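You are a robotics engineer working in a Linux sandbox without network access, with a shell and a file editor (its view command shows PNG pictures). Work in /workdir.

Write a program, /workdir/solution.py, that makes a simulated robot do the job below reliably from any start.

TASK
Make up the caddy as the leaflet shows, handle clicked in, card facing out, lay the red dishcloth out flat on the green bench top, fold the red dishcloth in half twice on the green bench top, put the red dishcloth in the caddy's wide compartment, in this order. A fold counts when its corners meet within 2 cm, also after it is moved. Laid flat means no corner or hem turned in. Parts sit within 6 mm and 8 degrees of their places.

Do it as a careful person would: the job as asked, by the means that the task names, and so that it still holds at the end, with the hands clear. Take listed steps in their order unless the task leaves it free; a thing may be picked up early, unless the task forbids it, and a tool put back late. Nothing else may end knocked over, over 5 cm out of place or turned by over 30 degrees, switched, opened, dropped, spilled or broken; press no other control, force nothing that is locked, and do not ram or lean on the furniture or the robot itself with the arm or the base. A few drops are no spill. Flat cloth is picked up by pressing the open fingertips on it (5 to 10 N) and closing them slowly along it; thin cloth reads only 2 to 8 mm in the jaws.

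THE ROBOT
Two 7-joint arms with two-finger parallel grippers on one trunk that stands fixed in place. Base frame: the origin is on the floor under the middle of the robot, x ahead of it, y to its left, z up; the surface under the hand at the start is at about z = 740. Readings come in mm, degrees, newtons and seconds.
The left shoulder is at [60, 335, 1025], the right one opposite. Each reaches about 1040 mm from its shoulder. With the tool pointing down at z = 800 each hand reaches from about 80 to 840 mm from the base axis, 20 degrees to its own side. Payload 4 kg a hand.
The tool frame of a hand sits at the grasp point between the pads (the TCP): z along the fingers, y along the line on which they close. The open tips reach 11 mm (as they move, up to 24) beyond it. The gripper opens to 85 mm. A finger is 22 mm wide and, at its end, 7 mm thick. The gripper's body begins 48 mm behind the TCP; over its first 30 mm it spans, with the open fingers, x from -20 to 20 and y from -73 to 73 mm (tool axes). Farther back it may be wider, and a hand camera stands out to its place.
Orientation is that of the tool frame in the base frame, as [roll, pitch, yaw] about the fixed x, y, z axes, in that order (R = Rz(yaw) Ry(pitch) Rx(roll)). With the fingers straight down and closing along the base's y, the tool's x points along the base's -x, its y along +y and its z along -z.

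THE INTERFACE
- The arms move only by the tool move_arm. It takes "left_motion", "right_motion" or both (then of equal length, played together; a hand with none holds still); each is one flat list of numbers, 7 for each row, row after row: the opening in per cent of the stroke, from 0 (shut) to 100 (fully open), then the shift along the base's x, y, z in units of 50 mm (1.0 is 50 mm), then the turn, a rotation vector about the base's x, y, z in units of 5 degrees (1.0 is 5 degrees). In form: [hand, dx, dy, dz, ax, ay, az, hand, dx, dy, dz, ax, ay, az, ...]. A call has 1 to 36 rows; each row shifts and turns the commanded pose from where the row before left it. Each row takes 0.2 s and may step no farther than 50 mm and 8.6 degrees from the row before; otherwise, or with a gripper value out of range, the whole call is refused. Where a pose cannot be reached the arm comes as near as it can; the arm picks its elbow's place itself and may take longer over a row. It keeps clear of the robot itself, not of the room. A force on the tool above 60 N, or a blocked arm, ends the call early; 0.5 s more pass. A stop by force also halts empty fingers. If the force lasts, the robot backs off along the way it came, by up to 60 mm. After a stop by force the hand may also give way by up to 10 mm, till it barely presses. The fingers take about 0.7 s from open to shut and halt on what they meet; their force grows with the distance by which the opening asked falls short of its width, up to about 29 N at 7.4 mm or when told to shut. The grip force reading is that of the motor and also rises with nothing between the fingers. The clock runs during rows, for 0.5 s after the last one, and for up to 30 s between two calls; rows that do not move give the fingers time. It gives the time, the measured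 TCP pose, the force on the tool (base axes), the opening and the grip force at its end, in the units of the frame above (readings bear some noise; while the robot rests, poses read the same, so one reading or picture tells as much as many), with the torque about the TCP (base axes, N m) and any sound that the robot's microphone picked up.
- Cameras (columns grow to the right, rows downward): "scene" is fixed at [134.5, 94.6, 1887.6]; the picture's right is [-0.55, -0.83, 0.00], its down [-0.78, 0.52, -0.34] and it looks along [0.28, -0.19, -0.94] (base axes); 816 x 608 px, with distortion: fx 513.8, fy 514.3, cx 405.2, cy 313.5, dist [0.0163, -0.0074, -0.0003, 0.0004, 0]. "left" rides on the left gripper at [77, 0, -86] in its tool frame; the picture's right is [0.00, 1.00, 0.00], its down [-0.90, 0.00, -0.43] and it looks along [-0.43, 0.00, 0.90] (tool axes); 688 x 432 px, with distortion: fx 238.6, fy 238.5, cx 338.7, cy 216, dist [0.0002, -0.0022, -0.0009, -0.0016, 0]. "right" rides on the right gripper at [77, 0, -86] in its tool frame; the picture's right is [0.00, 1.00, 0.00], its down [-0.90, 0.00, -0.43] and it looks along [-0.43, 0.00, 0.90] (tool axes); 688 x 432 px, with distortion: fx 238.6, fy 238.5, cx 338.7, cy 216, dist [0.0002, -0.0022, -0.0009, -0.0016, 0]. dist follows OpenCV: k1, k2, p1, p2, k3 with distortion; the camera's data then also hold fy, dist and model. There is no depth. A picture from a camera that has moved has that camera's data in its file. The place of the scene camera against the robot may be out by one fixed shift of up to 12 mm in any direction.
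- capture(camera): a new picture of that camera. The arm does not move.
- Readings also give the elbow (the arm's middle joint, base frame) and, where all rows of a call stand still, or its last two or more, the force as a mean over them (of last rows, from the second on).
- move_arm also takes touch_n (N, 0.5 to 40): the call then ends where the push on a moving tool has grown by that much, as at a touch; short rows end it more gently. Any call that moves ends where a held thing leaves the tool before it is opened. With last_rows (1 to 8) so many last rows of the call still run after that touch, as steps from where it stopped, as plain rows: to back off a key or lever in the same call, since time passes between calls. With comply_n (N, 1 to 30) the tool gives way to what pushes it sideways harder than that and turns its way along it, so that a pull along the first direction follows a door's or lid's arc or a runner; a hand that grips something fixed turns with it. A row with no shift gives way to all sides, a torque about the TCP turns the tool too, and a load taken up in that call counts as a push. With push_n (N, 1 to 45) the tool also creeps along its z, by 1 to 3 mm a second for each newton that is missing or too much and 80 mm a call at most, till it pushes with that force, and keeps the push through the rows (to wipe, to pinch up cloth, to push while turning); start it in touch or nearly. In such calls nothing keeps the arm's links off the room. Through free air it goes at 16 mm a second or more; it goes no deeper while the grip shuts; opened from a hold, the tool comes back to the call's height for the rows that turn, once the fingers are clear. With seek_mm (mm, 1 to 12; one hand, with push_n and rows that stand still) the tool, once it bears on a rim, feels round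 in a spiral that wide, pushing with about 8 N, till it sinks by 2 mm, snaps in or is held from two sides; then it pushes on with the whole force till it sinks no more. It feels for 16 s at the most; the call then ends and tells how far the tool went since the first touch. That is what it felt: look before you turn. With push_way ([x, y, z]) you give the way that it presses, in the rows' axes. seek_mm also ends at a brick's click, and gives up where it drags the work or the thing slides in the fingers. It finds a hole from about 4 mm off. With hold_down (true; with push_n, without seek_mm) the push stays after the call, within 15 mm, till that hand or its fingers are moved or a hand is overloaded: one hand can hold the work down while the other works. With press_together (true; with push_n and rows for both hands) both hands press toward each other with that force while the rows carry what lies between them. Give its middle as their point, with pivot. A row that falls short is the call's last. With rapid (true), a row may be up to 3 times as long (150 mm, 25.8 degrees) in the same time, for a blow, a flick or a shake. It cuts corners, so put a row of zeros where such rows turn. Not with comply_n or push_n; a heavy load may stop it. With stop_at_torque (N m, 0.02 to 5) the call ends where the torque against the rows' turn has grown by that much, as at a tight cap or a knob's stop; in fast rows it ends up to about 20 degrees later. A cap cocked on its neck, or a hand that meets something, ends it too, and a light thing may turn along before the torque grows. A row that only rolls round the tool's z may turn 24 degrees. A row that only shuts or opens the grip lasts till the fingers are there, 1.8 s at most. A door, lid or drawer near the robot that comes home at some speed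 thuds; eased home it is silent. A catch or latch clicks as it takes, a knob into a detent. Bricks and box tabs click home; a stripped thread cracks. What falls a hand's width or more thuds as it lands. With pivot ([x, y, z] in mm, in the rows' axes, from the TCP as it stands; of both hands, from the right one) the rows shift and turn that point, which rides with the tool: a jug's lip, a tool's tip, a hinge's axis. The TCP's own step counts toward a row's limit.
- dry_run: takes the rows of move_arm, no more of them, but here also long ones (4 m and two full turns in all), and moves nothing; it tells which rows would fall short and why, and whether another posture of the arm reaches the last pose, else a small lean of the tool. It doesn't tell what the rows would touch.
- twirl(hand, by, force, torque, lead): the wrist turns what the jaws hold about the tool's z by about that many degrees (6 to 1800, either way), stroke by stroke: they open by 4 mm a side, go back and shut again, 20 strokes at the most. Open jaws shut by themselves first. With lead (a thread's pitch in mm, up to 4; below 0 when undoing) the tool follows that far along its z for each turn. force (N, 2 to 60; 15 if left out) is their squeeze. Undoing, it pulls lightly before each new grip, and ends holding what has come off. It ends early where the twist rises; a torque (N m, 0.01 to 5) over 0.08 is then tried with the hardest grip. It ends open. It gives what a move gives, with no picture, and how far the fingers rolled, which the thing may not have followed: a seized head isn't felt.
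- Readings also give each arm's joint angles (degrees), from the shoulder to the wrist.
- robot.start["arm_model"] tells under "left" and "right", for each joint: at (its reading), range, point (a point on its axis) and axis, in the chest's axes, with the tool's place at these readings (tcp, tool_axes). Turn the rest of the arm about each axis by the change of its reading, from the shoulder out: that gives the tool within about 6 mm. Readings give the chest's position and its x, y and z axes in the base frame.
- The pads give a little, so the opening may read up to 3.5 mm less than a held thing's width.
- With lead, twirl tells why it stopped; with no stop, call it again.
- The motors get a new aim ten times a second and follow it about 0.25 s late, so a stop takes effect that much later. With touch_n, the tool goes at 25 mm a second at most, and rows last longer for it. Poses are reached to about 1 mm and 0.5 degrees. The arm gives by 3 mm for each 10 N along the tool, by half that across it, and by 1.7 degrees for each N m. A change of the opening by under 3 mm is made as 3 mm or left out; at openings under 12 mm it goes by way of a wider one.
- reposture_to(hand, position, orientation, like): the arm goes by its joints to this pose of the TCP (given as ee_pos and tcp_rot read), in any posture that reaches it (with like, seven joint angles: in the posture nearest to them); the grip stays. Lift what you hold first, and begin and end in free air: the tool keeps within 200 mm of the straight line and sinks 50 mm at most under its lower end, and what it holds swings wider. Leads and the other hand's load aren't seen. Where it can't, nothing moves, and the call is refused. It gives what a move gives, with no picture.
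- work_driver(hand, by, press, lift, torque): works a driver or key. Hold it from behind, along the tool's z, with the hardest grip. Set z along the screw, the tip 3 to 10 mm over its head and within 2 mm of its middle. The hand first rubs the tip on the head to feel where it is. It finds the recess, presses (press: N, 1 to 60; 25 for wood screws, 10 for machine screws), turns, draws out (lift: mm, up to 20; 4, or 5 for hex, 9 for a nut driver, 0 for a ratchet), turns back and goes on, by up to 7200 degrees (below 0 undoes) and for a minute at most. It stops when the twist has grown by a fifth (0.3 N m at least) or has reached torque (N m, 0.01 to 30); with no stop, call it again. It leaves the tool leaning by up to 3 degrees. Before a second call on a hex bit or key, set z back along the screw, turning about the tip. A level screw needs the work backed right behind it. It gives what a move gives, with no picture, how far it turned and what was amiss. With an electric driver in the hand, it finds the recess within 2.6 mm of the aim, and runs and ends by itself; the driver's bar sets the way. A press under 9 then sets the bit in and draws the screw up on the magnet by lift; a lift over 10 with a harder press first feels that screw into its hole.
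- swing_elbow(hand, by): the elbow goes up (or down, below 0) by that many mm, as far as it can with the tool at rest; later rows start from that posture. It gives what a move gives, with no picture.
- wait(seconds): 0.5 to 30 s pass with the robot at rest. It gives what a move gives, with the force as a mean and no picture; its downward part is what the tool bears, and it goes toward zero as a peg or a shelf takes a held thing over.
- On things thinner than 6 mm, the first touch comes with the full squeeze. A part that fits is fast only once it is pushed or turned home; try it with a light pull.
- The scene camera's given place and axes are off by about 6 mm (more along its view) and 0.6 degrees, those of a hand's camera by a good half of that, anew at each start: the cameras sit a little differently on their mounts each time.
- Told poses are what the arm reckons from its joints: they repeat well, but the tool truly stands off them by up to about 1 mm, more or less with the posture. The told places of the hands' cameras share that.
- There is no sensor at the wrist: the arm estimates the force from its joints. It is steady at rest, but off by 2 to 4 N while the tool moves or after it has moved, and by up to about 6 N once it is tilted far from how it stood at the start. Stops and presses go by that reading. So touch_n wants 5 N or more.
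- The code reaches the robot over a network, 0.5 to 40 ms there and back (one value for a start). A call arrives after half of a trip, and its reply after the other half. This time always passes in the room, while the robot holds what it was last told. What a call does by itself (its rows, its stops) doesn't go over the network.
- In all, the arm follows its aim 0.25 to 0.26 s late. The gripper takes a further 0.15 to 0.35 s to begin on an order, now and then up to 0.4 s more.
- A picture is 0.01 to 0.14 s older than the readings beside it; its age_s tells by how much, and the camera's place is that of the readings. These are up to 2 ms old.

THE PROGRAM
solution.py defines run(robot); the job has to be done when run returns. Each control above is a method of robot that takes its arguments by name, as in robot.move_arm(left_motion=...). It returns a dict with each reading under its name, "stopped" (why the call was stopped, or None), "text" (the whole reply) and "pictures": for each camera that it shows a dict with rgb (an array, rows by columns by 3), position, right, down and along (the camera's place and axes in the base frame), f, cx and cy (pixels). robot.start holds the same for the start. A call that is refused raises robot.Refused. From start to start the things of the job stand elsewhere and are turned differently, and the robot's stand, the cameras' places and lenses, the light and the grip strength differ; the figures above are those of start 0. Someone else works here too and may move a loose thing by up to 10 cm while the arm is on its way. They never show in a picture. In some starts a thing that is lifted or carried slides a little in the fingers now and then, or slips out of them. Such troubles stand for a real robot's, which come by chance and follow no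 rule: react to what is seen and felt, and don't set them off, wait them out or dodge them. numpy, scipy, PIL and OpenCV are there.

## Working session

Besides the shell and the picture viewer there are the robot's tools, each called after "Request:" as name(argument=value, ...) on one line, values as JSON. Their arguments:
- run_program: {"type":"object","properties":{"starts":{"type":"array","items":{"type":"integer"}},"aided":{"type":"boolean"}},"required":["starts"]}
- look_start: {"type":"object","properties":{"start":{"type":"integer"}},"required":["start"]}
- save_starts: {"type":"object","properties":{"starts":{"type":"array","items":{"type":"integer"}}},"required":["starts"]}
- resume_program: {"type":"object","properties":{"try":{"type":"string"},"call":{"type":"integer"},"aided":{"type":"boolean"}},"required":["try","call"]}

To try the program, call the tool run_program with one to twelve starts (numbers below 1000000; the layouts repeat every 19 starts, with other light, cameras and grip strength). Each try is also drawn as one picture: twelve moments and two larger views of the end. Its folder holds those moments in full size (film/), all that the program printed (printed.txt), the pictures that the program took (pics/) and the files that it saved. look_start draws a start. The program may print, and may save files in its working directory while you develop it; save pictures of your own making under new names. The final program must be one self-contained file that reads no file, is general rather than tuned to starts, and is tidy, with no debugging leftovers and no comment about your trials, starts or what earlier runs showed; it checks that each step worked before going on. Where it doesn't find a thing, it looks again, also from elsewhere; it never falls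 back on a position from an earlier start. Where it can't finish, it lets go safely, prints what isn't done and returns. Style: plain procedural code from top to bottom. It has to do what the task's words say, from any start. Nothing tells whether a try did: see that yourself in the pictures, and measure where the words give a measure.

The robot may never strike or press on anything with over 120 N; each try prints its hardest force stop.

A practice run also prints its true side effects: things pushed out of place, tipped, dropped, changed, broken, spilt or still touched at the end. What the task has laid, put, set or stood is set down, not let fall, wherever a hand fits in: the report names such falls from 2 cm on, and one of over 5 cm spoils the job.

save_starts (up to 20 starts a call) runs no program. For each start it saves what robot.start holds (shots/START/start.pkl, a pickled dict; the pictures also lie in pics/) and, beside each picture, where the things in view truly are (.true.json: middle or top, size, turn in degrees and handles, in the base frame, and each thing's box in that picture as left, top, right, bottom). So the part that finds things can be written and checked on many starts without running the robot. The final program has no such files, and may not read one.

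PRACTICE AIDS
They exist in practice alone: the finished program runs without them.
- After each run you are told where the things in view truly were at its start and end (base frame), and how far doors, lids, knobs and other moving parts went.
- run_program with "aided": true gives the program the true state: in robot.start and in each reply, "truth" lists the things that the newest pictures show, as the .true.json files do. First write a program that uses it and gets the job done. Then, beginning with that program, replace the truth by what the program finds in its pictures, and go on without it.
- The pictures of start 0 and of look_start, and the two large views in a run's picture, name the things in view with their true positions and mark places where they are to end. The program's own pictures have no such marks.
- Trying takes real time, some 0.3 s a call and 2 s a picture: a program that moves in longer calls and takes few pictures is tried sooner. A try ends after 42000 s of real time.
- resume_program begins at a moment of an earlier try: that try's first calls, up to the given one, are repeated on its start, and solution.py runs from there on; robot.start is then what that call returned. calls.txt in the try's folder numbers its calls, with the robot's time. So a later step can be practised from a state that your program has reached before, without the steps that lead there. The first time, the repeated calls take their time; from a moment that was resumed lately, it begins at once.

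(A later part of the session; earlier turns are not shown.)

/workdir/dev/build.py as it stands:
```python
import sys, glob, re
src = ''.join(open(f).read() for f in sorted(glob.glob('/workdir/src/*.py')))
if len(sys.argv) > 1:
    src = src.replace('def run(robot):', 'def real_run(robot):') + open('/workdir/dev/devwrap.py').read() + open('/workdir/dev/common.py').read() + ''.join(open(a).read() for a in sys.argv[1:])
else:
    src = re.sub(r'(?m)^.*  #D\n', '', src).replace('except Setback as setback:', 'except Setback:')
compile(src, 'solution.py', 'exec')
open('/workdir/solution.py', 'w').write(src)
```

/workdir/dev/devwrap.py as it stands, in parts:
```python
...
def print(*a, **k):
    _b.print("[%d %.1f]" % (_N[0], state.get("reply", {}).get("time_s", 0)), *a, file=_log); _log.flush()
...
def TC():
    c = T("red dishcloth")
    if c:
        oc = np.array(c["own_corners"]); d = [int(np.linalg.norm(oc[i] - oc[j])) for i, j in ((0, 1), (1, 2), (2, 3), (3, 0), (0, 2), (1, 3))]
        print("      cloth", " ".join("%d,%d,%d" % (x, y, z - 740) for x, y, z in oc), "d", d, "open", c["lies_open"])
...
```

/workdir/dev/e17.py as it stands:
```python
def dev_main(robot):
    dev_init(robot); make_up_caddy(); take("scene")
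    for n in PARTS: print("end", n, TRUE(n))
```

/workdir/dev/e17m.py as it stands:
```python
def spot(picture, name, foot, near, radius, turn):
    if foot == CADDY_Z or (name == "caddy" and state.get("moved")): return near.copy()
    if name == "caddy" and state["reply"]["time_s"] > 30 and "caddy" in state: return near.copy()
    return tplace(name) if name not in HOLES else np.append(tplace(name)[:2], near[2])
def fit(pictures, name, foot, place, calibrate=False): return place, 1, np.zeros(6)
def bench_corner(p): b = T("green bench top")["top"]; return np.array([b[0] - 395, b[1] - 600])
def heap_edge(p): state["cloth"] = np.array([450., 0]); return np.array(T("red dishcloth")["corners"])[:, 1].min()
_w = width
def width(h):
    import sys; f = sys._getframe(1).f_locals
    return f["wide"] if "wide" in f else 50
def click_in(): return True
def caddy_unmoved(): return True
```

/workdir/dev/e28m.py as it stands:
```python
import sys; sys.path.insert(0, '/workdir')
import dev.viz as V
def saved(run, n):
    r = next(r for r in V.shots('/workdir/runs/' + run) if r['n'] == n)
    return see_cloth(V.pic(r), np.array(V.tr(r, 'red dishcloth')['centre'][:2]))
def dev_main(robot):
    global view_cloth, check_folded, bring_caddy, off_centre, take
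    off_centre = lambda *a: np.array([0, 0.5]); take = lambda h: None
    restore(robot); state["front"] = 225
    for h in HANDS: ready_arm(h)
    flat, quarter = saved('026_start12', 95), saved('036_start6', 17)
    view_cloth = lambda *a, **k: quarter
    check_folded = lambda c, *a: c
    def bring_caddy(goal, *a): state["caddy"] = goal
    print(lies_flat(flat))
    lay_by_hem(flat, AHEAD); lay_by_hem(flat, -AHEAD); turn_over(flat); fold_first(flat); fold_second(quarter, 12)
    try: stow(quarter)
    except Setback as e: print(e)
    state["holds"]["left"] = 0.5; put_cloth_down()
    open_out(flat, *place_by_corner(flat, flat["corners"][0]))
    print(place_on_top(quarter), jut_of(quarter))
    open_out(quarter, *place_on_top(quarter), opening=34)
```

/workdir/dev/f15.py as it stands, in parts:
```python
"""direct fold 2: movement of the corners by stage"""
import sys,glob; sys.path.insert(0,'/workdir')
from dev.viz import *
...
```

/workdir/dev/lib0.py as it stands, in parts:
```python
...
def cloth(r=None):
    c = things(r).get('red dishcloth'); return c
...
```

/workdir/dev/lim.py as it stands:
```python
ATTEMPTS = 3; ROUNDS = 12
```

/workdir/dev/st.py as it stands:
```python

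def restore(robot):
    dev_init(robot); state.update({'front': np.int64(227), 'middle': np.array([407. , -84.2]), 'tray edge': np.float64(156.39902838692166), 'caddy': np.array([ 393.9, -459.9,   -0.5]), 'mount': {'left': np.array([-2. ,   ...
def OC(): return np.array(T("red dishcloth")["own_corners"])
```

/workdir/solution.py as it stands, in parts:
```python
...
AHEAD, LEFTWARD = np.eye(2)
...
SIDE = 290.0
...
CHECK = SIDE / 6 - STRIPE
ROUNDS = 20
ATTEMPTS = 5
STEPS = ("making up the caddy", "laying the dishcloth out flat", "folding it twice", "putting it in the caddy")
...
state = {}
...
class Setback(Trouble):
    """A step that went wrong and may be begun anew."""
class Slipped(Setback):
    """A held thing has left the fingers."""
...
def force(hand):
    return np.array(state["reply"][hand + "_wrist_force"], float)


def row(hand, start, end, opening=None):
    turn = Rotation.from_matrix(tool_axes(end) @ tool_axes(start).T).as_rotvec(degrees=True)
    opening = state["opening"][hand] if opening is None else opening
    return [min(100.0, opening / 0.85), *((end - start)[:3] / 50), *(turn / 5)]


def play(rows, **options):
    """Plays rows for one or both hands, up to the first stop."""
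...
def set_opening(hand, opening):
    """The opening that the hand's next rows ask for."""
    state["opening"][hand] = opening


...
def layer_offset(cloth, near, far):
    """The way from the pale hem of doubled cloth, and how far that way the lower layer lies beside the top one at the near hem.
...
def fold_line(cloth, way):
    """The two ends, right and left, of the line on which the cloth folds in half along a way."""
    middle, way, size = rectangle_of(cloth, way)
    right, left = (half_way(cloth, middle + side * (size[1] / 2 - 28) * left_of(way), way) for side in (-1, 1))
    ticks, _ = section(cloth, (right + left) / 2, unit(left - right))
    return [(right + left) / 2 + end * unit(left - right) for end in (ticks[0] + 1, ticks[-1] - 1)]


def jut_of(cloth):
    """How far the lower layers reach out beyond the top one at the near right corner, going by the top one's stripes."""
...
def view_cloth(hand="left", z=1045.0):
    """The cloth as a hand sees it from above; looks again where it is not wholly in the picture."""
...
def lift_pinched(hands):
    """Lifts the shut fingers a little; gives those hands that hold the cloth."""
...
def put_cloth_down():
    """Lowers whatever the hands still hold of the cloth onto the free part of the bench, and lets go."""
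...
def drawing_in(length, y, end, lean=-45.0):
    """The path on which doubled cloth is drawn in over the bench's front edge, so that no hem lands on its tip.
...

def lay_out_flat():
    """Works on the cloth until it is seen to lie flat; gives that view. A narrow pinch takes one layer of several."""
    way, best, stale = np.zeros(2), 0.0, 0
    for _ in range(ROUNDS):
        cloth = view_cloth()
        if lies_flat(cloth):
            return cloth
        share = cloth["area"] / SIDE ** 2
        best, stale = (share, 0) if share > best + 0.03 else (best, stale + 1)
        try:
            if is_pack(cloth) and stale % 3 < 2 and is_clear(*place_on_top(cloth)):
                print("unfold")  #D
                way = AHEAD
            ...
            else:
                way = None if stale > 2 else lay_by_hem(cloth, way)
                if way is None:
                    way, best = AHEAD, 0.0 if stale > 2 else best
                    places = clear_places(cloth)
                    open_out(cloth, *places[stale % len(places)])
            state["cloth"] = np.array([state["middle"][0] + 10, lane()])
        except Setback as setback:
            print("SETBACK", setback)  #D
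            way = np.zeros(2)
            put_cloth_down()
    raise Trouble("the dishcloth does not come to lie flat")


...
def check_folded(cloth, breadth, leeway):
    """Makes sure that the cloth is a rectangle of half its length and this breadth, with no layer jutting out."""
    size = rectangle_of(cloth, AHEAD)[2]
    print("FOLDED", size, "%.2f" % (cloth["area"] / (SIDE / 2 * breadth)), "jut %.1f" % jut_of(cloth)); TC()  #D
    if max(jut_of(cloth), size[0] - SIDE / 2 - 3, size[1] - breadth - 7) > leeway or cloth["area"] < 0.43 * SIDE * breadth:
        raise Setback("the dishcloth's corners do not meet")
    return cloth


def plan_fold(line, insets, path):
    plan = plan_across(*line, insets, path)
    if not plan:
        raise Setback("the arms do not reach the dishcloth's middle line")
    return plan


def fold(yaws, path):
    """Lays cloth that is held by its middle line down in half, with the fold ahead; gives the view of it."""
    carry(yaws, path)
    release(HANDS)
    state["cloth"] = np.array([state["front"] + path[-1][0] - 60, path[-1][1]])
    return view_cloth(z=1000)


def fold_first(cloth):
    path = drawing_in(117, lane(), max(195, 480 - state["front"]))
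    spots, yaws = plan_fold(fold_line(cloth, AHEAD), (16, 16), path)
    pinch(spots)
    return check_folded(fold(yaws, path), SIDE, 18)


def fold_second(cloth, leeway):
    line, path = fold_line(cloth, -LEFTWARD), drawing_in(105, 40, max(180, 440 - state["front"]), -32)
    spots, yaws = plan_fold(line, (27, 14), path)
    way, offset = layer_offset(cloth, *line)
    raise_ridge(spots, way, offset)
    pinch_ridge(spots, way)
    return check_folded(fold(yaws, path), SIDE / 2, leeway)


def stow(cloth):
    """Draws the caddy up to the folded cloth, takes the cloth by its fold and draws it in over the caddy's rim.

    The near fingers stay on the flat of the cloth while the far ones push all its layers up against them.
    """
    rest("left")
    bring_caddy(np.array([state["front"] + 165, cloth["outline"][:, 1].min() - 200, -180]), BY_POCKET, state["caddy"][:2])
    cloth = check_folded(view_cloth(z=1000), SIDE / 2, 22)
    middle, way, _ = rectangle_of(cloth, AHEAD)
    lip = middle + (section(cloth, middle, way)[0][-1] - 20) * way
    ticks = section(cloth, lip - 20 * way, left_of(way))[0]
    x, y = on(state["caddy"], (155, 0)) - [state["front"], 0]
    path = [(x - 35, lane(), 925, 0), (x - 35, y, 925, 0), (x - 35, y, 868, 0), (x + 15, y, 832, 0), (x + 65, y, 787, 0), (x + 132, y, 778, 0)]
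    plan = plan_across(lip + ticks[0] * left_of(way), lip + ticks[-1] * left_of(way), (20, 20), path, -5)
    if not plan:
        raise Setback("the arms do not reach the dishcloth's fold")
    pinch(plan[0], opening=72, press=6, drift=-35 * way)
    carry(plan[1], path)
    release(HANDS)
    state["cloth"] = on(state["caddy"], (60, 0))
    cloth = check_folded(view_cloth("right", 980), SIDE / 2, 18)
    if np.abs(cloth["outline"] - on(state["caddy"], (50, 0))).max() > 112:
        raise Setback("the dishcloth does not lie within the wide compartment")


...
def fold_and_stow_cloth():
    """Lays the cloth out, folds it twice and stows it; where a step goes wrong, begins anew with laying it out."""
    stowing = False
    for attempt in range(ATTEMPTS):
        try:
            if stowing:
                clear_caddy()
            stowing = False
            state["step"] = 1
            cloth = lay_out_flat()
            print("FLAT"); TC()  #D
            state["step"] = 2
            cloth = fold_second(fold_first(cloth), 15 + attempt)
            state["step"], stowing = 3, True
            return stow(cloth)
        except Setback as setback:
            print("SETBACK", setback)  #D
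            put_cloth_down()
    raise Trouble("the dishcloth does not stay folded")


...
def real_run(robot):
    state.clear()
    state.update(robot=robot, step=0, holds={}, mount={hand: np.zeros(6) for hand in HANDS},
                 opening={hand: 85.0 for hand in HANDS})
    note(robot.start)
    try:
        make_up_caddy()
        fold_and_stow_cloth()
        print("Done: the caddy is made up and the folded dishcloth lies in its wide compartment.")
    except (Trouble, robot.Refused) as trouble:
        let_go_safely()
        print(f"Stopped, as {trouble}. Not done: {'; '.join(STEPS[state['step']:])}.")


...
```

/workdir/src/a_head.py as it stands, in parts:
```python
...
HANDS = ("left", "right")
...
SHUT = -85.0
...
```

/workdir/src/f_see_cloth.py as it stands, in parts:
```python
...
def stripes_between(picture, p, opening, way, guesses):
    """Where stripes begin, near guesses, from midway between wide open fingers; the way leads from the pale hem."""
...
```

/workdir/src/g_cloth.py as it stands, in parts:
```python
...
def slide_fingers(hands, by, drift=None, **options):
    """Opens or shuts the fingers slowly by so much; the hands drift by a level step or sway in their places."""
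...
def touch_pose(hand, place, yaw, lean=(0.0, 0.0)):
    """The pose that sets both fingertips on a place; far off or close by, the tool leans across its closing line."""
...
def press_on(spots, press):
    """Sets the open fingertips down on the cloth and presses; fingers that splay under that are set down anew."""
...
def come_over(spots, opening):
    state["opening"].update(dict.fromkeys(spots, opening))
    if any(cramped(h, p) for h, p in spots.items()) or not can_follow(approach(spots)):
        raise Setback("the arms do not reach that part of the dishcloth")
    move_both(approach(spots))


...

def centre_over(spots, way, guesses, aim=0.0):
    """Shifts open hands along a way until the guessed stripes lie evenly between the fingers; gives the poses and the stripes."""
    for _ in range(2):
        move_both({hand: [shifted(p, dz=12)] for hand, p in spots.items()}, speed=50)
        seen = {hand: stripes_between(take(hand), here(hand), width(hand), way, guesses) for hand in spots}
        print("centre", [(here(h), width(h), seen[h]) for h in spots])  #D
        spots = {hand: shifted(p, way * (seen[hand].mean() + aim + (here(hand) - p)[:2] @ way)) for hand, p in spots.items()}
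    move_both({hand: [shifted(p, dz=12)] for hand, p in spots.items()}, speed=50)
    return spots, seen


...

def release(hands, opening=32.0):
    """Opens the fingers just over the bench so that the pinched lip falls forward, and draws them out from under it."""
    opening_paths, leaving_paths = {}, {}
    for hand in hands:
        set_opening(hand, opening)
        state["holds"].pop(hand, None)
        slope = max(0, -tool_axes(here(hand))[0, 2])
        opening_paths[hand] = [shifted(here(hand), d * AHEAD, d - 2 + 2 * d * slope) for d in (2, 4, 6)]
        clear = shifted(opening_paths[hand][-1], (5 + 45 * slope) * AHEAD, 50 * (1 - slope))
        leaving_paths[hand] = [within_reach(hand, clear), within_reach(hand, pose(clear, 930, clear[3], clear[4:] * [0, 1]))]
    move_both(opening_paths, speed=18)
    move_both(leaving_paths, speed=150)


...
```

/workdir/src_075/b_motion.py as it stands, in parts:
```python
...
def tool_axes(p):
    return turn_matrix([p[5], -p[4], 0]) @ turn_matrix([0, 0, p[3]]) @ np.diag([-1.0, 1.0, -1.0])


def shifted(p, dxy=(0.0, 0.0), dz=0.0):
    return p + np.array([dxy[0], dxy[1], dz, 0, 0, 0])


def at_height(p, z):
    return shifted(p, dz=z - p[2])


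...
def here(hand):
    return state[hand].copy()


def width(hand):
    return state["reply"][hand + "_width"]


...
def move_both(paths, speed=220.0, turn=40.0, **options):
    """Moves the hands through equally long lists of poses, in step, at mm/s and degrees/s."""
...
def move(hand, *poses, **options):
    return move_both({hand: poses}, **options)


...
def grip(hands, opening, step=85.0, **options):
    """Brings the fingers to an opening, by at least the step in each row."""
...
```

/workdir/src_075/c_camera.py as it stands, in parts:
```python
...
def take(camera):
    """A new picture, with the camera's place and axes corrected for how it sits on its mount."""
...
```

```bash
cd /workdir; cp -r src src_076; grep -h -E "centre|pads|ridge|pressed|drawn|pinch" runs/076_start58/log.txt runs/076_start58/*/log.txt 2>/dev/null | cut -c1-260 | head -30
python - <<'E'
import sys; sys.path.insert(0,'/workdir')
from dev.ed import *
cut(G,'def centre_over(','def release(','''def centre_over(spots, way, guesses, aims):
    """Shifts open hands along a way until the guessed stripes lie evenly between the fingers, but for each hand's aim."""
    for _ in range(2):
        move_both({hand: [shifted(p, dz=12)] for hand, p in spots.items()}, speed=50)
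        misses = {hand: stripes_between(take(hand), here(hand), width(hand), way, guesses).mean() + aims[hand] for hand in spots}
        print("centre", [(here(h), width(h), misses[h]) for h in spots])  #D
        spots = {hand: shifted(p, way * np.clip(misses[hand] + (here(hand) - p)[:2] @ way, -4, 4)) for hand, p in spots.items()}
    move_both({hand: [shifted(p, dz=12)] for hand, p in spots.items()}, speed=50)
    return spots


def raise_ridge(spots, way, offset):
    """Pushes both layers of doubled cloth up into a ridge through two spots; gives the height at which to take it."""
    middle = np.mean([p[:2] + 18 * tool_axes(p)[:2, 2] for p in spots.values()], 0)
    spot = {"left": touch_pose("left", middle, spots["left"][3])}
    come_over(spot, 66)
    press_on(centre_over(spot, way, [0], {"left": offset / 4}), 5)
    slide_fingers(["left"], -44, push_n=6)
    z = here("left")[2] + 7
    move("left", shifted(here("left"), dz=60), speed=100)
    print("ridge", offset, z); TC()  #D
    return z


def pinch_ridge(spots, way, z):
    """Shuts both hands on a ridge at a height, clear of the flat cloth, so that its layers can nest."""
    come_over(spots, 85)
    spots = centre_over(spots, way, [-29, 29], dict.fromkeys(HANDS, 0))
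    move_both({hand: [shifted(p, dz=24)] for hand, p in spots.items()}, speed=50)
    grip(HANDS, 48)
    move_both({hand: [at_height(p, z)] for hand, p in spots.items()}, speed=50)
    slide_fingers(HANDS, SHUT)


def pinch_wide(spots, way, offset):
    """Rolls both layers of doubled cloth up between wide open fingers; the near, right hand favours the lower layer."""
    come_over(spots, 70)
    press_on(centre_over(spots, way, [0], {"left": 0, "right": np.clip(0.75 * offset, -3.5, 3.5)}), 4)
    slide_fingers(HANDS, SHUT, push_n=6)


''')
E
grep -n "def grip" -A14 src/b_motion.py; grep -n "def set_opening" -A6 src/b_motion.py; grep -n "def row" -A14 src/b_motion.py
```

```text
[7 465.1] pads -38.2 41.8 [-0. -1.]
[7 465.1] centre [(array([408.9, -14.2, 776.8, 178.1,   0. ,   0.1]), 66.3, array([-0.7]))]
[9 465.9] pads -38.2 41.6 [-0. -1.]
[9 465.9] centre [(array([408.8, -14.4, 775.8, 177.7,   0.2,  -0.3]), 66.3, array([-1.]))]
[16 474.9] ridge 5.050000000000001
[20 480.3] pads -47.4 51.2 [-0. -1.]
[21 480.3] pads -50.4 51.2 [-0. -1.]
[21 480.3] centre [(array([464.5, -15.9, 776.4, 178.1, -12.6,   0.1]), 85.1, array([-24.5,  23.7])), (array([352.7, -12.3, 775.6, 178.2,  12.7,  -0.7]), 85.1, array([-31.1,  35. ]))]
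[23 481.1] pads -47.4 51.4 [-0. -1.]
[24 481.1] pads -50.6 51.2 [-0. -1.]
[24 481.1] centre [(array([464.9, -15.9, 775.4, 178.2, -12.3,   0.8]), 85.1, array([-24.4,  23.5])), (array([353.7, -14.3, 777. , 178.1,  12.5,  -0.2]), 85.1, array([-32.7,  34.1]))]
[28 485.3] pressed [(array([463.9, -15.8, 766.8, 178.1, -12.7,   0.4]), 30.4), (array([353.3, -15.4, 766.7, 177.7,  12.7,  -0.8]), 42.4)]
[30 487.4] drawn [(array([463.9, -16.1, 767.9, 178.1, -12.9,   0.4]), 13.1), (array([353.6, -14.4, 768. , 177.7,  12.8,  -0.8]), 23.6)]
[34 496.2] pinch [('left', array([463.6, -15.5, 772.2, 178.1, -13. ,   0.6]), 4.0), ('right', array([353.3, -14.6, 772.6, 177.7,  12.8,  -0.8]), 4.8)]
155:def grip(hands, opening, step=85.0, **options):
156-    """Brings the fingers to an opening, by at least the step in each row."""
157-    hands = [hands] if isinstance(hands, str) else hands
158-    count = max(1, int(min(abs(state["opening"][h] - opening) for h in hands) / step))
159-    plan = {}
160-    for hand in hands:
161-        openings = np.linspace(state["opening"][hand], opening, count + 1)[1:]
162-        plan[hand] = [row(hand, here(hand), here(hand), w) for w in openings]
163-        set_opening(hand, opening)
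164-        state["holds"].pop(hand, None)
165-    return play(plan, **options)
166-
167-
168-def easy_yaw(hand, xy):
169-    """The yaw at which the last joint is in the middle of its range."""
150:def set_opening(hand, opening):
151-    """The opening that the hand's next rows ask for."""
152-    state["opening"][hand] = opening
153-
154-
155-def grip(hands, opening, step=85.0, **options):
156-    """Brings the fingers to an opening, by at least the step in each row."""
80:def row(hand, start, end, opening=None):
81-    turn = Rotation.from_matrix(tool_axes(end) @ tool_axes(start).T).as_rotvec(degrees=True)
82-    opening = state["opening"][hand] if opening is None else opening
83-    return [min(100.0, opening / 0.85), *((end - start)[:3] / 50), *(turn / 5)]
84-
85-
86-def play(rows, **options):
87-    """Plays rows for one or both hands, up to the first stop."""
88-    count = len(next(iter(rows.values())))
89-    calls = -(-count // 36)
90-    for part in np.array_split(np.arange(count), calls):
91-        motion = {hand + "_motion": [float(v) for i in part for v in rows[hand][i]] for hand in rows}
92-        reply = note(state["robot"].move_arm(**motion, **options))
93-        if reply["stopped"]:
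94-            break
```

```bash
cd /workdir; python - <<'E'
import sys; sys.path.insert(0,'/workdir')
from dev.ed import *
cut(G,'def pinch_ridge(','def pinch_wide(','''def pinch_ridge(spots, way, offset):
    """Raises a ridge in doubled cloth and shuts both hands on it clear of the bench, so that its layers can nest."""
    z = raise_ridge(spots, way, offset)
    come_over(spots, 85)
    spots = centre_over(spots, way, [-29, 29], dict.fromkeys(HANDS, 0))
    move_both({hand: [at_height(p, z)] for hand, p in spots.items()}, speed=50)
    slide_fingers(HANDS, SHUT)


''')
cut(G,'def fold_second(','def stow(','''def fold_second(cloth, leeway):
    """Folds the doubled cloth across; a ridge takes both layers along only as long as the cloth is not creased there."""
    line, path = fold_line(cloth, -LEFTWARD), drawing_in(105, 40, max(180, 440 - state["front"]), -32)
    take_hold, insets = (pinch_wide, (27, 14)) if state["creased"] else (pinch_ridge, (21, 19))
    spots, yaws = plan_fold(line, insets, path)
    take_hold(spots, *layer_offset(cloth, *line))
    state["creased"] = True
    if len(lift_pinched(HANDS)) < 2:
        raise Slipped("the fingers get no hold of the doubled dishcloth")
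    return check_folded(fold(yaws, path), SIDE / 2, leeway)


''')
sub(G,'state.update(robot=robot, step=0, holds={},','state.update(robot=robot, step=0, creased=False, holds={},')
sub(G,'def lay_out_flat():','def lay_out_flat(rounds):')
sub(G,'    for _ in range(ROUNDS):\n        cloth = view_cloth()','    for _ in rounds:\n        cloth = view_cloth()')
sub(G,'    stowing = False\n    for attempt','    stowing, rounds = False, iter(range(ROUNDS))\n    for attempt')
sub(G,'cloth = lay_out_flat()','cloth = lay_out_flat(rounds)')
sub(G,'''            print("SETBACK", setback)  #D
            way = np.zeros(2)''','''            print(f"Setting the dishcloth down, as {setback}.")
            way = np.zeros(2)''')
sub(G,'''            print("SETBACK", setback)  #D
            put_cloth_down()''','''            print(f"Beginning anew with the dishcloth, as {setback}.")
            put_cloth_down()''')
sub(G,'''    if max(jut_of(cloth), size[0] - SIDE / 2 - 3, size[1] - breadth - 7) > leeway or cloth["area"] < 0.43 * SIDE * breadth:
        raise Setback("the dishcloth's corners do not meet")
''','''    gap = max(jut_of(cloth), size[0] - SIDE / 2 - 3, size[1] - breadth - 7)
    if gap > leeway or cloth["area"] < 0.43 * SIDE * breadth:
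        raise Setback(f"its corners do not meet: it measures {size[0]:.0f} by {size[1]:.0f} mm and a layer juts {gap:.0f} mm")
''')
sub(G,'fold_second(fold_first(cloth), 15 + attempt)','fold_second(fold_first(cloth), min(15 + attempt, 18))')
sub(A,'ROUNDS = 20\nATTEMPTS = 5','ROUNDS = 12\nATTEMPTS = 3')
sub('/workdir/dev/build.py',".replace('except Setback as setback:', 'except Setback:')","")
sub('/workdir/dev/e28m.py','''bring_caddy, off_centre, take
    off_centre = lambda *a: np.array([0, 0.5]); take = lambda h: None''','''bring_caddy, stripes_between, take
    stripes_between = lambda *a: np.array([0, 0.5]); take = lambda h: None''')
sub('/workdir/dev/e28m.py','fold_first(flat); fold_second(quarter, 12)','fold_first(flat); state["creased"] = False; fold_second(quarter, 12); fold_second(quarter, 12); print("FOLDS DONE")')
E
python dev/build.py dev/st.py dev/e28m.py; timeout 200 python dev/mock.py 10 400 2>&1 | tail -32 | cut -c1-220; python dev/build.py; python -m pyflakes solution.py 2>&1 | head; python - <<'E'
import re,ast
s=open('/workdir/solution.py').read()
t=ast.parse(s)
for n in t.body:
    names=[n.name] if isinstance(n,(ast.FunctionDef,ast.ClassDef)) else [x.id for a in getattr(n,'targets',[]) for x in ast.walk(a) if isinstance(x,ast.Name)]
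    for k in names:
        if len(re.findall(r'\b'+k+r'\b',s))<2: print('unused',k)
import builtins
defined={x.id for x in ast.walk(t) if isinstance(x,ast.Name) and isinstance(x.ctx,ast.Store)}|{x.name for x in ast.walk(t) if isinstance(x,(ast.FunctionDef,ast.ClassDef))}|{x.arg for x in ast.walk(t) if isinstance(x,ast.arg)}|{x.name for x in ast.walk(t) if isinstance(x,ast.ExceptHandler)}|{(x.asname or x.name) for x in ast.walk(t) if isinstance(x,ast.alias)}|set(dir(builtins))
print('undefined',{x.id for x in ast.walk(t) if isinstance(x,ast.Name)}-defined)
print(len(s.splitlines()), [l for l in s.splitlines() if 'print(' in l or 'truth' in l or 'open(' in l])
E
grep -n "#D" src/*.py | grep -v -E "print|SHOW|TC\(\)"
```

```text
  dry rows 5 length 566 turn 100
  dry rows 15 length 1367 turn 63
  dry rows 15 length 1320 turn 245
  dry rows 6 length 546 turn 6
  dry rows 6 length 500 turn 180
  dry rows 13 length 1162 turn 48
  dry rows 13 length 1098 turn 48
  dry rows 4 length 432 turn 1
  dry rows 4 length 369 turn 1
  dry rows 14 length 988 turn 226
  dry rows 14 length 1150 turn 217
  dry rows 5 length 321 turn 95
  dry rows 5 length 409 turn 61
  dry rows 5 length 438 turn 13
  dry rows 5 length 702 turn 27
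  dry rows 14 length 1001 turn 226
  dry rows 14 length 1078 turn 228
  dry rows 5 length 284 turn 96
  dry rows 5 length 321 turn 96
  dry rows 17 length 1397 turn 66
  dry rows 17 length 1172 turn 229
  dry rows 7 length 535 turn 60
  dry rows 7 length 312 turn 182
  dry rows 4 length 324 turn 0
  dry rows 4 length 220 turn 29
EXC                                                 ~~~~~~~~~~~~~^^^^^^^^^
  File "/workdir/solution.py", line 905, in cloth_colours
    rgb = cv2.GaussianBlur(picture["rgb"].astype(np.float32), (0, 0), 0.7) + 4
                           ~~~~~~~^^^^^^^
TypeError: 'NoneType' object is not subscriptable

sim time 220.70000000000002
python3.13: No module named pyflakes
unused force
undefined set()
1702 ['            print(f"Setting the dishcloth down, as {setback}.")', '            print(f"Beginning anew with the dishcloth, as {setback}.")', '        print("Done: the caddy is made up and the folded dishcloth lies in its wide compartment.")', '        print(f"Stopped, as {trouble}. Not done: {\'; \'.join(STEPS[state[\'step\']:])}.")']
src/f_see_cloth.py:44:    cloth["all corners"] = corners  #D
```

```bash
cd /workdir; cat src/b_motion.py src/c_camera.py | grep -v "  #D$"; cat dev/devwrap.py
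```

```text
# ---------------------------------------------------------------- geometry

def unit(v):
    v = np.asarray(v, float)
    return v / max(np.linalg.norm(v), 1e-9)


def heading(angle):
    return np.array([np.cos(np.radians(angle)), np.sin(np.radians(angle))])


def left_of(way):
    return np.array([-way[1], way[0]])


def angle_of(v):
    return float(np.degrees(np.arctan2(v[1], v[0])))


def wrap(angle, period=360.0):
    return (angle + period / 2) % period - period / 2


def turn_matrix(vector):
    return Rotation.from_rotvec(vector, degrees=True).as_matrix()


def pose(xy, z, yaw, lean=(0.0, 0.0)):
    """A tool pose: place, yaw, and the lean of the fingers towards x and y in degrees."""
    return np.array([xy[0], xy[1], z, yaw, lean[0], lean[1]], float)


def tool_axes(p):
    return turn_matrix([p[5], -p[4], 0]) @ turn_matrix([0, 0, p[3]]) @ np.diag([-1.0, 1.0, -1.0])


def shifted(p, dxy=(0.0, 0.0), dz=0.0):
    return p + np.array([dxy[0], dxy[1], dz, 0, 0, 0])


def at_height(p, z):
    return shifted(p, dz=z - p[2])


# ---------------------------------------------------------------- arms

def other(hand):
    return "right" if hand == "left" else "left"


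def note(reply):
    """Keeps a reply's readings and follows each tool's yaw without wrapping it."""
    state["reply"] = reply
    state["clicked"] = state.get("clicked") or "snap" in reply["text"] or "click" in reply["text"]
    for hand in HANDS:
        axes = Rotation.from_euler("xyz", reply[hand + "_tcp_rot"], degrees=True).as_matrix()
        lean = unit(axes[:2, 2]) * np.degrees(np.arccos(np.clip(-axes[2, 2], -1, 1)))
        upright = turn_matrix([-lean[1], lean[0], 0]) @ axes
        place = np.array(reply[hand + "_ee_pos"], float)
        expected = easy_yaw(hand, place) - SIDE_OF[hand] * reply[hand + "_joint angles"][6]
        yaw = expected + wrap(angle_of(-upright[:2, 0]) - expected)
        state[hand] = pose(place, place[2], yaw, lean)
    return reply


def here(hand):
    return state[hand].copy()


def width(hand):
    return state["reply"][hand + "_width"]


def force(hand):
    return np.array(state["reply"][hand + "_wrist_force"], float)


def row(hand, start, end, opening=None):
    turn = Rotation.from_matrix(tool_axes(end) @ tool_axes(start).T).as_rotvec(degrees=True)
    opening = state["opening"][hand] if opening is None else opening
    return [min(100.0, opening / 0.85), *((end - start)[:3] / 50), *(turn / 5)]


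def play(rows, **options):
    """Plays rows for one or both hands, up to the first stop."""
    count = len(next(iter(rows.values())))
    calls = -(-count // 36)
    for part in np.array_split(np.arange(count), calls):
        motion = {hand + "_motion": [float(v) for i in part for v in rows[hand][i]] for hand in rows}
        reply = note(state["robot"].move_arm(**motion, **options))
        if reply["stopped"]:
            break
    return reply


def steps_along(paths, stride, turn):
    """The hands' poses, in step, through equally long lists of poses, at most so many mm and degrees apart."""
    steps = {hand: [here(hand)] for hand in paths}
    for leg in zip(*paths.values()):
        ways = [end - steps[hand][-1] for hand, end in zip(paths, leg)]
        count = max(max(np.linalg.norm(w[:3]) / stride, np.linalg.norm(w[3:]) / turn) for w in ways)
        for hand, end in zip(paths, leg):
            steps[hand] += list(np.linspace(steps[hand][-1], end, max(1, int(np.ceil(count))) + 1)[1:])
    return steps


def can_follow(paths):
    """Whether the arms could go through these poses, by a dry run."""
    steps = steps_along(paths, 400, 60)
    motion = {h + "_motion": [float(v) for a, b in zip(s, s[1:]) for v in row(h, a, b)] for h, s in steps.items()}
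    text = state["robot"].dry_run(**motion)["text"]
    return "every row is in reach" in text


def move_both(paths, speed=220.0, turn=40.0, **options):
    """Moves the hands through equally long lists of poses, in step, at mm/s and degrees/s."""
    while True:
        steps = steps_along(paths, speed / 5, turn / 5)
        reply = play({h: [row(h, a, b) for a, b in zip(s, s[1:])] for h, s in steps.items()}, **options)
        interrupted = "left the tool" in (reply["stopped"] or "")
        if interrupted:
            note(state["robot"].wait(seconds=0.7))
        check_holds()
        if not interrupted:
            break
        done = int(np.argmin(sum(np.linalg.norm(np.array(s[1:]) - here(h), axis=1) for h, s in steps.items())))
        paths = {h: s[min(done + 2, len(s) - 1):] for h, s in steps.items()}
    if not options:
        for hand in paths:
            if np.linalg.norm((here(hand) - steps[hand][-1])[:3]) > 12:
                raise Setback(f"the {hand} arm did not get where it was sent")
    return reply


def check_holds():
    """Raises Slipped if a hand that should hold something has shut on nothing."""
    for hand, least in list(state["holds"].items()):
        if width(hand) < least:
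            del state["holds"][hand]
            raise Slipped(f"the {hand} hand lost its hold")


def move(hand, *poses, **options):
    return move_both({hand: poses}, **options)


def set_opening(hand, opening):
    """The opening that the hand's next rows ask for."""
    state["opening"][hand] = opening


def grip(hands, opening, step=85.0, **options):
    """Brings the fingers to an opening, by at least the step in each row."""
    hands = [hands] if isinstance(hands, str) else hands
    count = max(1, int(min(abs(state["opening"][h] - opening) for h in hands) / step))
    plan = {}
    for hand in hands:
        openings = np.linspace(state["opening"][hand], opening, count + 1)[1:]
        plan[hand] = [row(hand, here(hand), here(hand), w) for w in openings]
        set_opening(hand, opening)
        state["holds"].pop(hand, None)
    return play(plan, **options)


def easy_yaw(hand, xy):
    """The yaw at which the last joint is in the middle of its range."""
    return angle_of(np.asarray(xy[:2]) - SHOULDER[hand][:2]) + 180


def twist_of(hand, p):
    """By how much a pose turns the last joint beyond its comfortable range."""
    return max(0, abs(p[3] - easy_yaw(hand, p)) - 158)


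def nearest_yaw(hand, xy, yaw, period=180.0, near=None):
    """Of the yaws that differ by the period, the comfortable one nearest to the present one."""
    near = here(hand)[3] if near is None else near
    return min((yaw + period * k for k in range(-8, 9)), key=lambda y: abs(y - near) + 100 * twist_of(hand, pose(xy, 0, y)))


def wrist_of(hand, p):
    """The way from shoulder to wrist; the arm is straight when it is 735 mm long."""
    return p[:3] - 310 * tool_axes(p)[:, 2] - SHOULDER[hand]


def stretch_of(hand, p):
    return np.linalg.norm(wrist_of(hand, p))


def cramped(hand, p):
    """Whether a pose folds the elbow shut, stands the upper arm upright or brings the tool in line with the forearm."""
    wrist, tool = wrist_of(hand, p), tool_axes(p)[:, 2]
    length = np.clip(np.linalg.norm(wrist), 200, 730)
    rise = np.arctan2(wrist[2], np.linalg.norm(wrist[:2]))
    upper_arm = np.degrees(rise + np.arccos((length ** 2 + 78645) / (842 * length)))
    forearm = np.degrees(rise - np.arccos((length ** 2 - 78645) / (628 * length)))
    return length < 255 or upper_arm > 85 or forearm - angle_of([tool[:2] @ unit(wrist[:2]), tool[2]]) < 11


def within_reach(hand, p):
    """The pose, leaned so that the arm is neither stretched straight nor cramped."""
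    away = unit(p[:2] - SHOULDER[hand][:2])
    p = p.copy()
    for _ in range(45):
        if stretch_of(hand, p) > 690:
            p[4:] += away
        elif cramped(hand, p):
            p[4] -= 1
        else:
            break
    return p


def travel(hand, *poses, speed=240.0):
    """Moves a hand through free air, leaning it on the way wherever the arm needs that."""
    path = [here(hand), *poses]
    steps = []
    for start, end in zip(path, path[1:]):
        count = int(max(np.linalg.norm((end - start)[:3]) / (speed / 5 - 4), np.linalg.norm((end - start)[3:]) / 8)) + 1
        steps += [within_reach(hand, p) for p in np.linspace(start, end, count + 1)[1:]]
    move(hand, *steps, speed=speed, turn=42)


def go_to(hand, p, z=930.0):
    """Goes up to a height at least, across, and down to a pose."""
    z = max(z, p[2], here(hand)[2])
    travel(hand, at_height(here(hand), z), at_height(p, z), p)


def rest_pose(hand):
    place = SHOULDER[hand][:2] + [360, 200 * SIDE_OF[hand]]
    return pose(place, 1000, easy_yaw(hand, place))


def rest(hand):
    """Takes a hand out to its own side, unless it is there."""
    if np.linalg.norm((here(hand) - rest_pose(hand))[:3]) > 20:
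        go_to(hand, rest_pose(hand))


def withdraw(hand):
    """Takes an empty hand up and aside from wherever it has stopped, and on to an easy posture."""
    aside = shifted(here(hand), 90 * SIDE_OF[hand] * LEFTWARD)
    with suppress(Setback):
        travel(hand, shifted(here(hand), dz=60), at_height(aside, max(aside[2], 950)))
    with suppress(state["robot"].Refused):
        ready_arm(hand)


def ready_arm(hand):
    """Brings an arm to an easy posture, with the elbow up and the last joint centred."""
    p = pose(SHOULDER[hand][:2] + [450, 0], 1020, 180)
    turn = Rotation.from_matrix(tool_axes(p)).as_euler("xyz", degrees=True)
    note(state["robot"].reposture_to(hand=hand, position=p[:3].tolist(), orientation=turn.tolist(), like=EASY_JOINTS))


# ---------------------------------------------------------------- cameras

def take(camera):
    """A new picture, with the camera's place and axes corrected for how it sits on its mount."""
    picture = dict(state["robot"].capture(camera=camera)["pictures"][camera])
    picture["position"] = np.asarray(picture["position"], float)
    picture["axes"] = np.stack([picture[k] for k in ("right", "down", "along")], 1)
    picture["free rows"] = FINGER_ROW - 35 * (camera in state["holds"])
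    picture["calibrated"] = state["mount"][camera].any()
    return remounted(picture, state["mount"][camera])


def remounted(picture, mount):
    """The picture with its camera shifted and turned in its own axes."""
    axes = picture["axes"]
    return {**picture, "position": picture["position"] + axes @ mount[:3], "axes": axes @ turn_matrix(mount[3:])}


def project(picture, points):
    """Pixels of points in the base frame; what lies behind the camera falls far outside."""
    local = (np.asarray(points, float) - picture["position"]) @ picture["axes"]
    depth = np.maximum(local[..., 2], 1e-3)
    x, y = np.clip(local[..., 0] / depth, -3, 3), np.clip(local[..., 1] / depth, -3, 3)
    k1, k2, p1, p2, k3 = picture["dist"]
    r2 = np.minimum(x * x + y * y, 4.0)
    gain = 1 + r2 * (k1 + r2 * (k2 + r2 * k3))
    u = picture["cx"] + picture["f"] * (x * gain + 2 * p1 * x * y + p2 * (r2 + 2 * x * x))
    v = picture["cy"] + picture["fy"] * (y * gain + p1 * (r2 + 2 * y * y) + 2 * p2 * x * y)
    return np.stack([u, v], -1)


def plan_view(picture, image, middle, half, z, step=1.0, unseen=0.0):
    """An image laid onto a level plane; rows run along y and columns along x."""
    ticks = np.arange(-half, half + step / 2, step)
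    x, y = np.meshgrid(middle[0] + ticks, middle[1] + ticks)
    uv = project(picture, np.stack([x, y, np.full_like(x, z)], -1)).astype(np.float32)
    return cv2.remap(image, uv[..., 0], uv[..., 1], cv2.INTER_LINEAR, borderValue=unseen)


def view_pose(hand, target, z, yaw):
    """The pose at a height from which a point shows amid the part of the picture that the fingers leave free."""
    p = pose(target, z, nearest_yaw(hand, target, yaw, 360))
    for _ in range(6):
        p = within_reach(hand, pose(p, z, p[3]))
        camera, sight = p[:3] + tool_axes(p) @ CAMERA_IN_TOOL, tool_axes(p) @ SIGHT_IN_TOOL
        p[:2] += (target - camera - sight * (target[2] - camera[2]) / sight[2])[:2]
    return p


def look(hand, target, z, yaw):
    go_to(hand, view_pose(hand, np.asarray(target, float), z, yaw))
    return take(hand)


# ======== dev ========
import time as _time, pickle as _pickle, builtins as _b, sys as _sys
np.set_printoptions(precision=1, suppress=True, linewidth=220)
_log = open("log.txt", "w")
def print(*a, **k):
    _b.print("[%d %.1f]" % (_N[0], state.get("reply", {}).get("time_s", 0)), *a, file=_log); _log.flush()
_N = [0]; _REC = []
class _Proxy:
    def __init__(s, r): s.r = r; s.start = r.start; s.Refused = r.Refused; s.truth = {t["name"]: t for t in r.start.get("truth", [])}
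    def __getattr__(s, name):
        f = getattr(s.r, name)
        def call(**kw):
            out = f(**kw); _N[0] += 1
            for t in out.get("truth", []) or []: s.truth[t["name"]] = t
            rec = {k: v for k, v in out.items() if k not in ("pictures",)}
            rec.update(call=name, n=_N[0], kw=kw, wall=_time.time(), who=[fr.f_code.co_name for fr in _frames()])
            if name == "capture":
                p = dict(out["pictures"][kw["camera"]]); cv2.imwrite("p%03d.png" % _N[0], np.ascontiguousarray(p.pop("rgb")[:, :, ::-1])); rec["pic"] = p
            with open("rec.pkl", "ab") as fh: _pickle.dump(rec, fh)
            if out.get("stopped") and "as was asked" not in out["stopped"]: print("STOP", out["stopped"][:110])
            return out
        return call
def _frames():
    f = _sys._getframe(2); o = []
    while f and len(o) < 7: o.append(f); f = f.f_back
    return o
def T(name): return state["robot"].truth.get(name)
def TC():
    c = T("red dishcloth")
    if c:
        oc = np.array(c["own_corners"]); d = [int(np.linalg.norm(oc[i] - oc[j])) for i, j in ((0, 1), (1, 2), (2, 3), (3, 0), (0, 2), (1, 3))]
        print("      cloth", " ".join("%d,%d,%d" % (x, y, z - 740) for x, y, z in oc), "d", d, "open", c["lies_open"])
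def SHOW(cloth):
    if cloth is None: return print("   see: nothing")
    c = T("red dishcloth"); oc = np.array(c["own_corners"]) if c else np.zeros((4, 3))
    def who(k): d = np.linalg.norm(oc[:, :2] - k["tip"], axis=1); return "%d:%.0f/f%.0f" % (d.argmin(), d.min(), k["flaw"])
    print("   see: area %.2f" % (cloth["area"] / SIDE ** 2), "whole" if cloth["whole"] else "CUT", [who(k) for k in cloth["all corners"]], "open", c and c["lies_open"])
def dev_init(robot):
    state.update(robot=robot, step=0, holds={}, mount={c: np.zeros(6) for c in ('left', 'right', 'scene')}, opening={h: (robot.start[h + "_width"] if robot.start[h + "_grasp_force"] < 8 else 0) for h in HANDS}); note(robot.start)
def run(robot):
    import traceback
    try: dev_main(_Proxy(robot))
    except Exception: print(traceback.format_exc()); _b.print("EXC", traceback.format_exc()[-300:])
NAMES = {"insert": "white caddy insert", "handle": "teal caddy handle", "brush": "pot brush", "tub": "scouring powder tub", "bottle": "dish gel bottle", "card": "combo price card", "pad": "green scouring pad", "caddy": "teal caddy", "tray": "caddy parts tray"}
def tplace(name):
    t = T(NAMES[name])
    if not t: return np.full(3, np.nan)
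    p = np.array([*t["centre"][:2], t["yaw"]], float)
    if name == "caddy":
        w = T("caddy's wide compartment"); p[:2] = on(p, (0, -11.5))
        if w: p[:2] = (p[:2] + on(np.array([*w["top"][:2], p[2]]), (-50, 0))) / 2
    return p
def ERR(name, place):
    d = place[:3] - tplace(name.replace("fallen ", "")); d[2] = wrap(d[2]); return d
def TRUE(name):
    t = T(NAMES[name])
    if not t: return None
    c = tplace("caddy"); d = tplace(name) - c
    return np.array([d[:2] @ heading(c[2]), d[:2] @ heading(c[2] + 90), wrap(d[2])]), t["tilt"], t["foot_top_z"]
```

```bash
cd /workdir; grep -rn "FOLDS DONE" log.txt /tmp/*/log.txt 2>/dev/null | head -2; grep -n "step=\|grip(.*,.*,.*)" src/*.py | grep -v "def \|min(85" ; python - <<'E'
import sys; sys.path.insert(0,'/workdir')
from dev.ed import *
sub(B,'''def force(hand):
    return np.array(state["reply"][hand + "_wrist_force"], float)


''','')
open('/workdir/dev/common.py','a').write('\ndef force(hand): return np.array(state["reply"][hand + "_wrist_force"], float)\n')
cut(B,'def grip(hands','def easy_yaw','''def grip(hands, opening):
    """Brings the fingers of one or more hands to an opening."""
    hands = [hands] if isinstance(hands, str) else hands
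    for hand in hands:
        set_opening(hand, opening)
        state["holds"].pop(hand, None)
    play({hand: [row(hand, here(hand), here(hand))] for hand in hands})


''')
E
grep -n "= grip(\|grip(.*\[\"stopped" src/*.py; python dev/build.py dev/st.py dev/e17.py dev/e17m.py; timeout 100 python dev/mock.py 10 400 2>&1 | grep -i -c traceback; python dev/build.py dev/st.py dev/e28m.py; timeout 200 python dev/mock.py 10 400 2>&1 | grep -E "FOLDS|Error|ridge|centre " | cut -c1-200; python dev/build.py; grep -c "#D" solution.py; cp solution.py final_077.py; cp -r src src_077
```

```text
/tmp/mock/log.txt:57:[92 164.5] FOLDS DONE
src/g_cloth.py:535:    state.update(robot=robot, step=0, creased=False, holds={}, mount={hand: np.zeros(6) for hand in HANDS},
0
[58 103.6] centre [(array([431.8,  49.7, 776. , 174.7,   0. ,  -0. ]), np.float64(66.0), np.float64(-2.925))]
[59 104.3] centre [(array([432.1,  52.6, 776. , 174.7,  -0. ,   0. ]), np.float64(66.0), np.float64(-2.925))]
[64 111.4] ridge -12.7 772.0
[67 117.0] centre [(array([486.7,  44.6, 776. , 174.7, -13.1,   1.2]), np.float64(85.0), np.float64(0.25)), (array([377. ,  54.7, 776. , 174.7,  13.1,  -1.2]), np.float64(85.0), np.float64(0.25))]
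[68 117.7] centre [(array([486.7,  44.4, 776. , 174.7, -13.1,   1.2]), np.float64(85.0), np.float64(0.25)), (array([376.9,  54.5, 776. , 174.7,  13.1,  -1.2]), np.float64(85.0), np.float64(0.25))]
[81 143.0] centre [(array([491.8,  44.2, 776. , 174.7, -13.4,   1.2]), np.float64(70.0), np.float64(0.25)), (array([382.9,  54.2, 776. , 174.7,  13.4,  -1.2]), np.float64(70.0), np.float64(-3.25))]
[82 143.7] centre [(array([491.7,  43.9, 776. , 174.7, -13.4,   1.2]), np.float64(70.0), np.float64(0.25)), (array([383.2,  57.4, 776. , 174.7,  13.4,  -1.2]), np.float64(70.0), np.float64(-3.25))]
[92 164.5] FOLDS DONE
TypeError: 'NoneType' object is not subscriptable
TypeError: 'NoneType' object is not subscriptable
0
```

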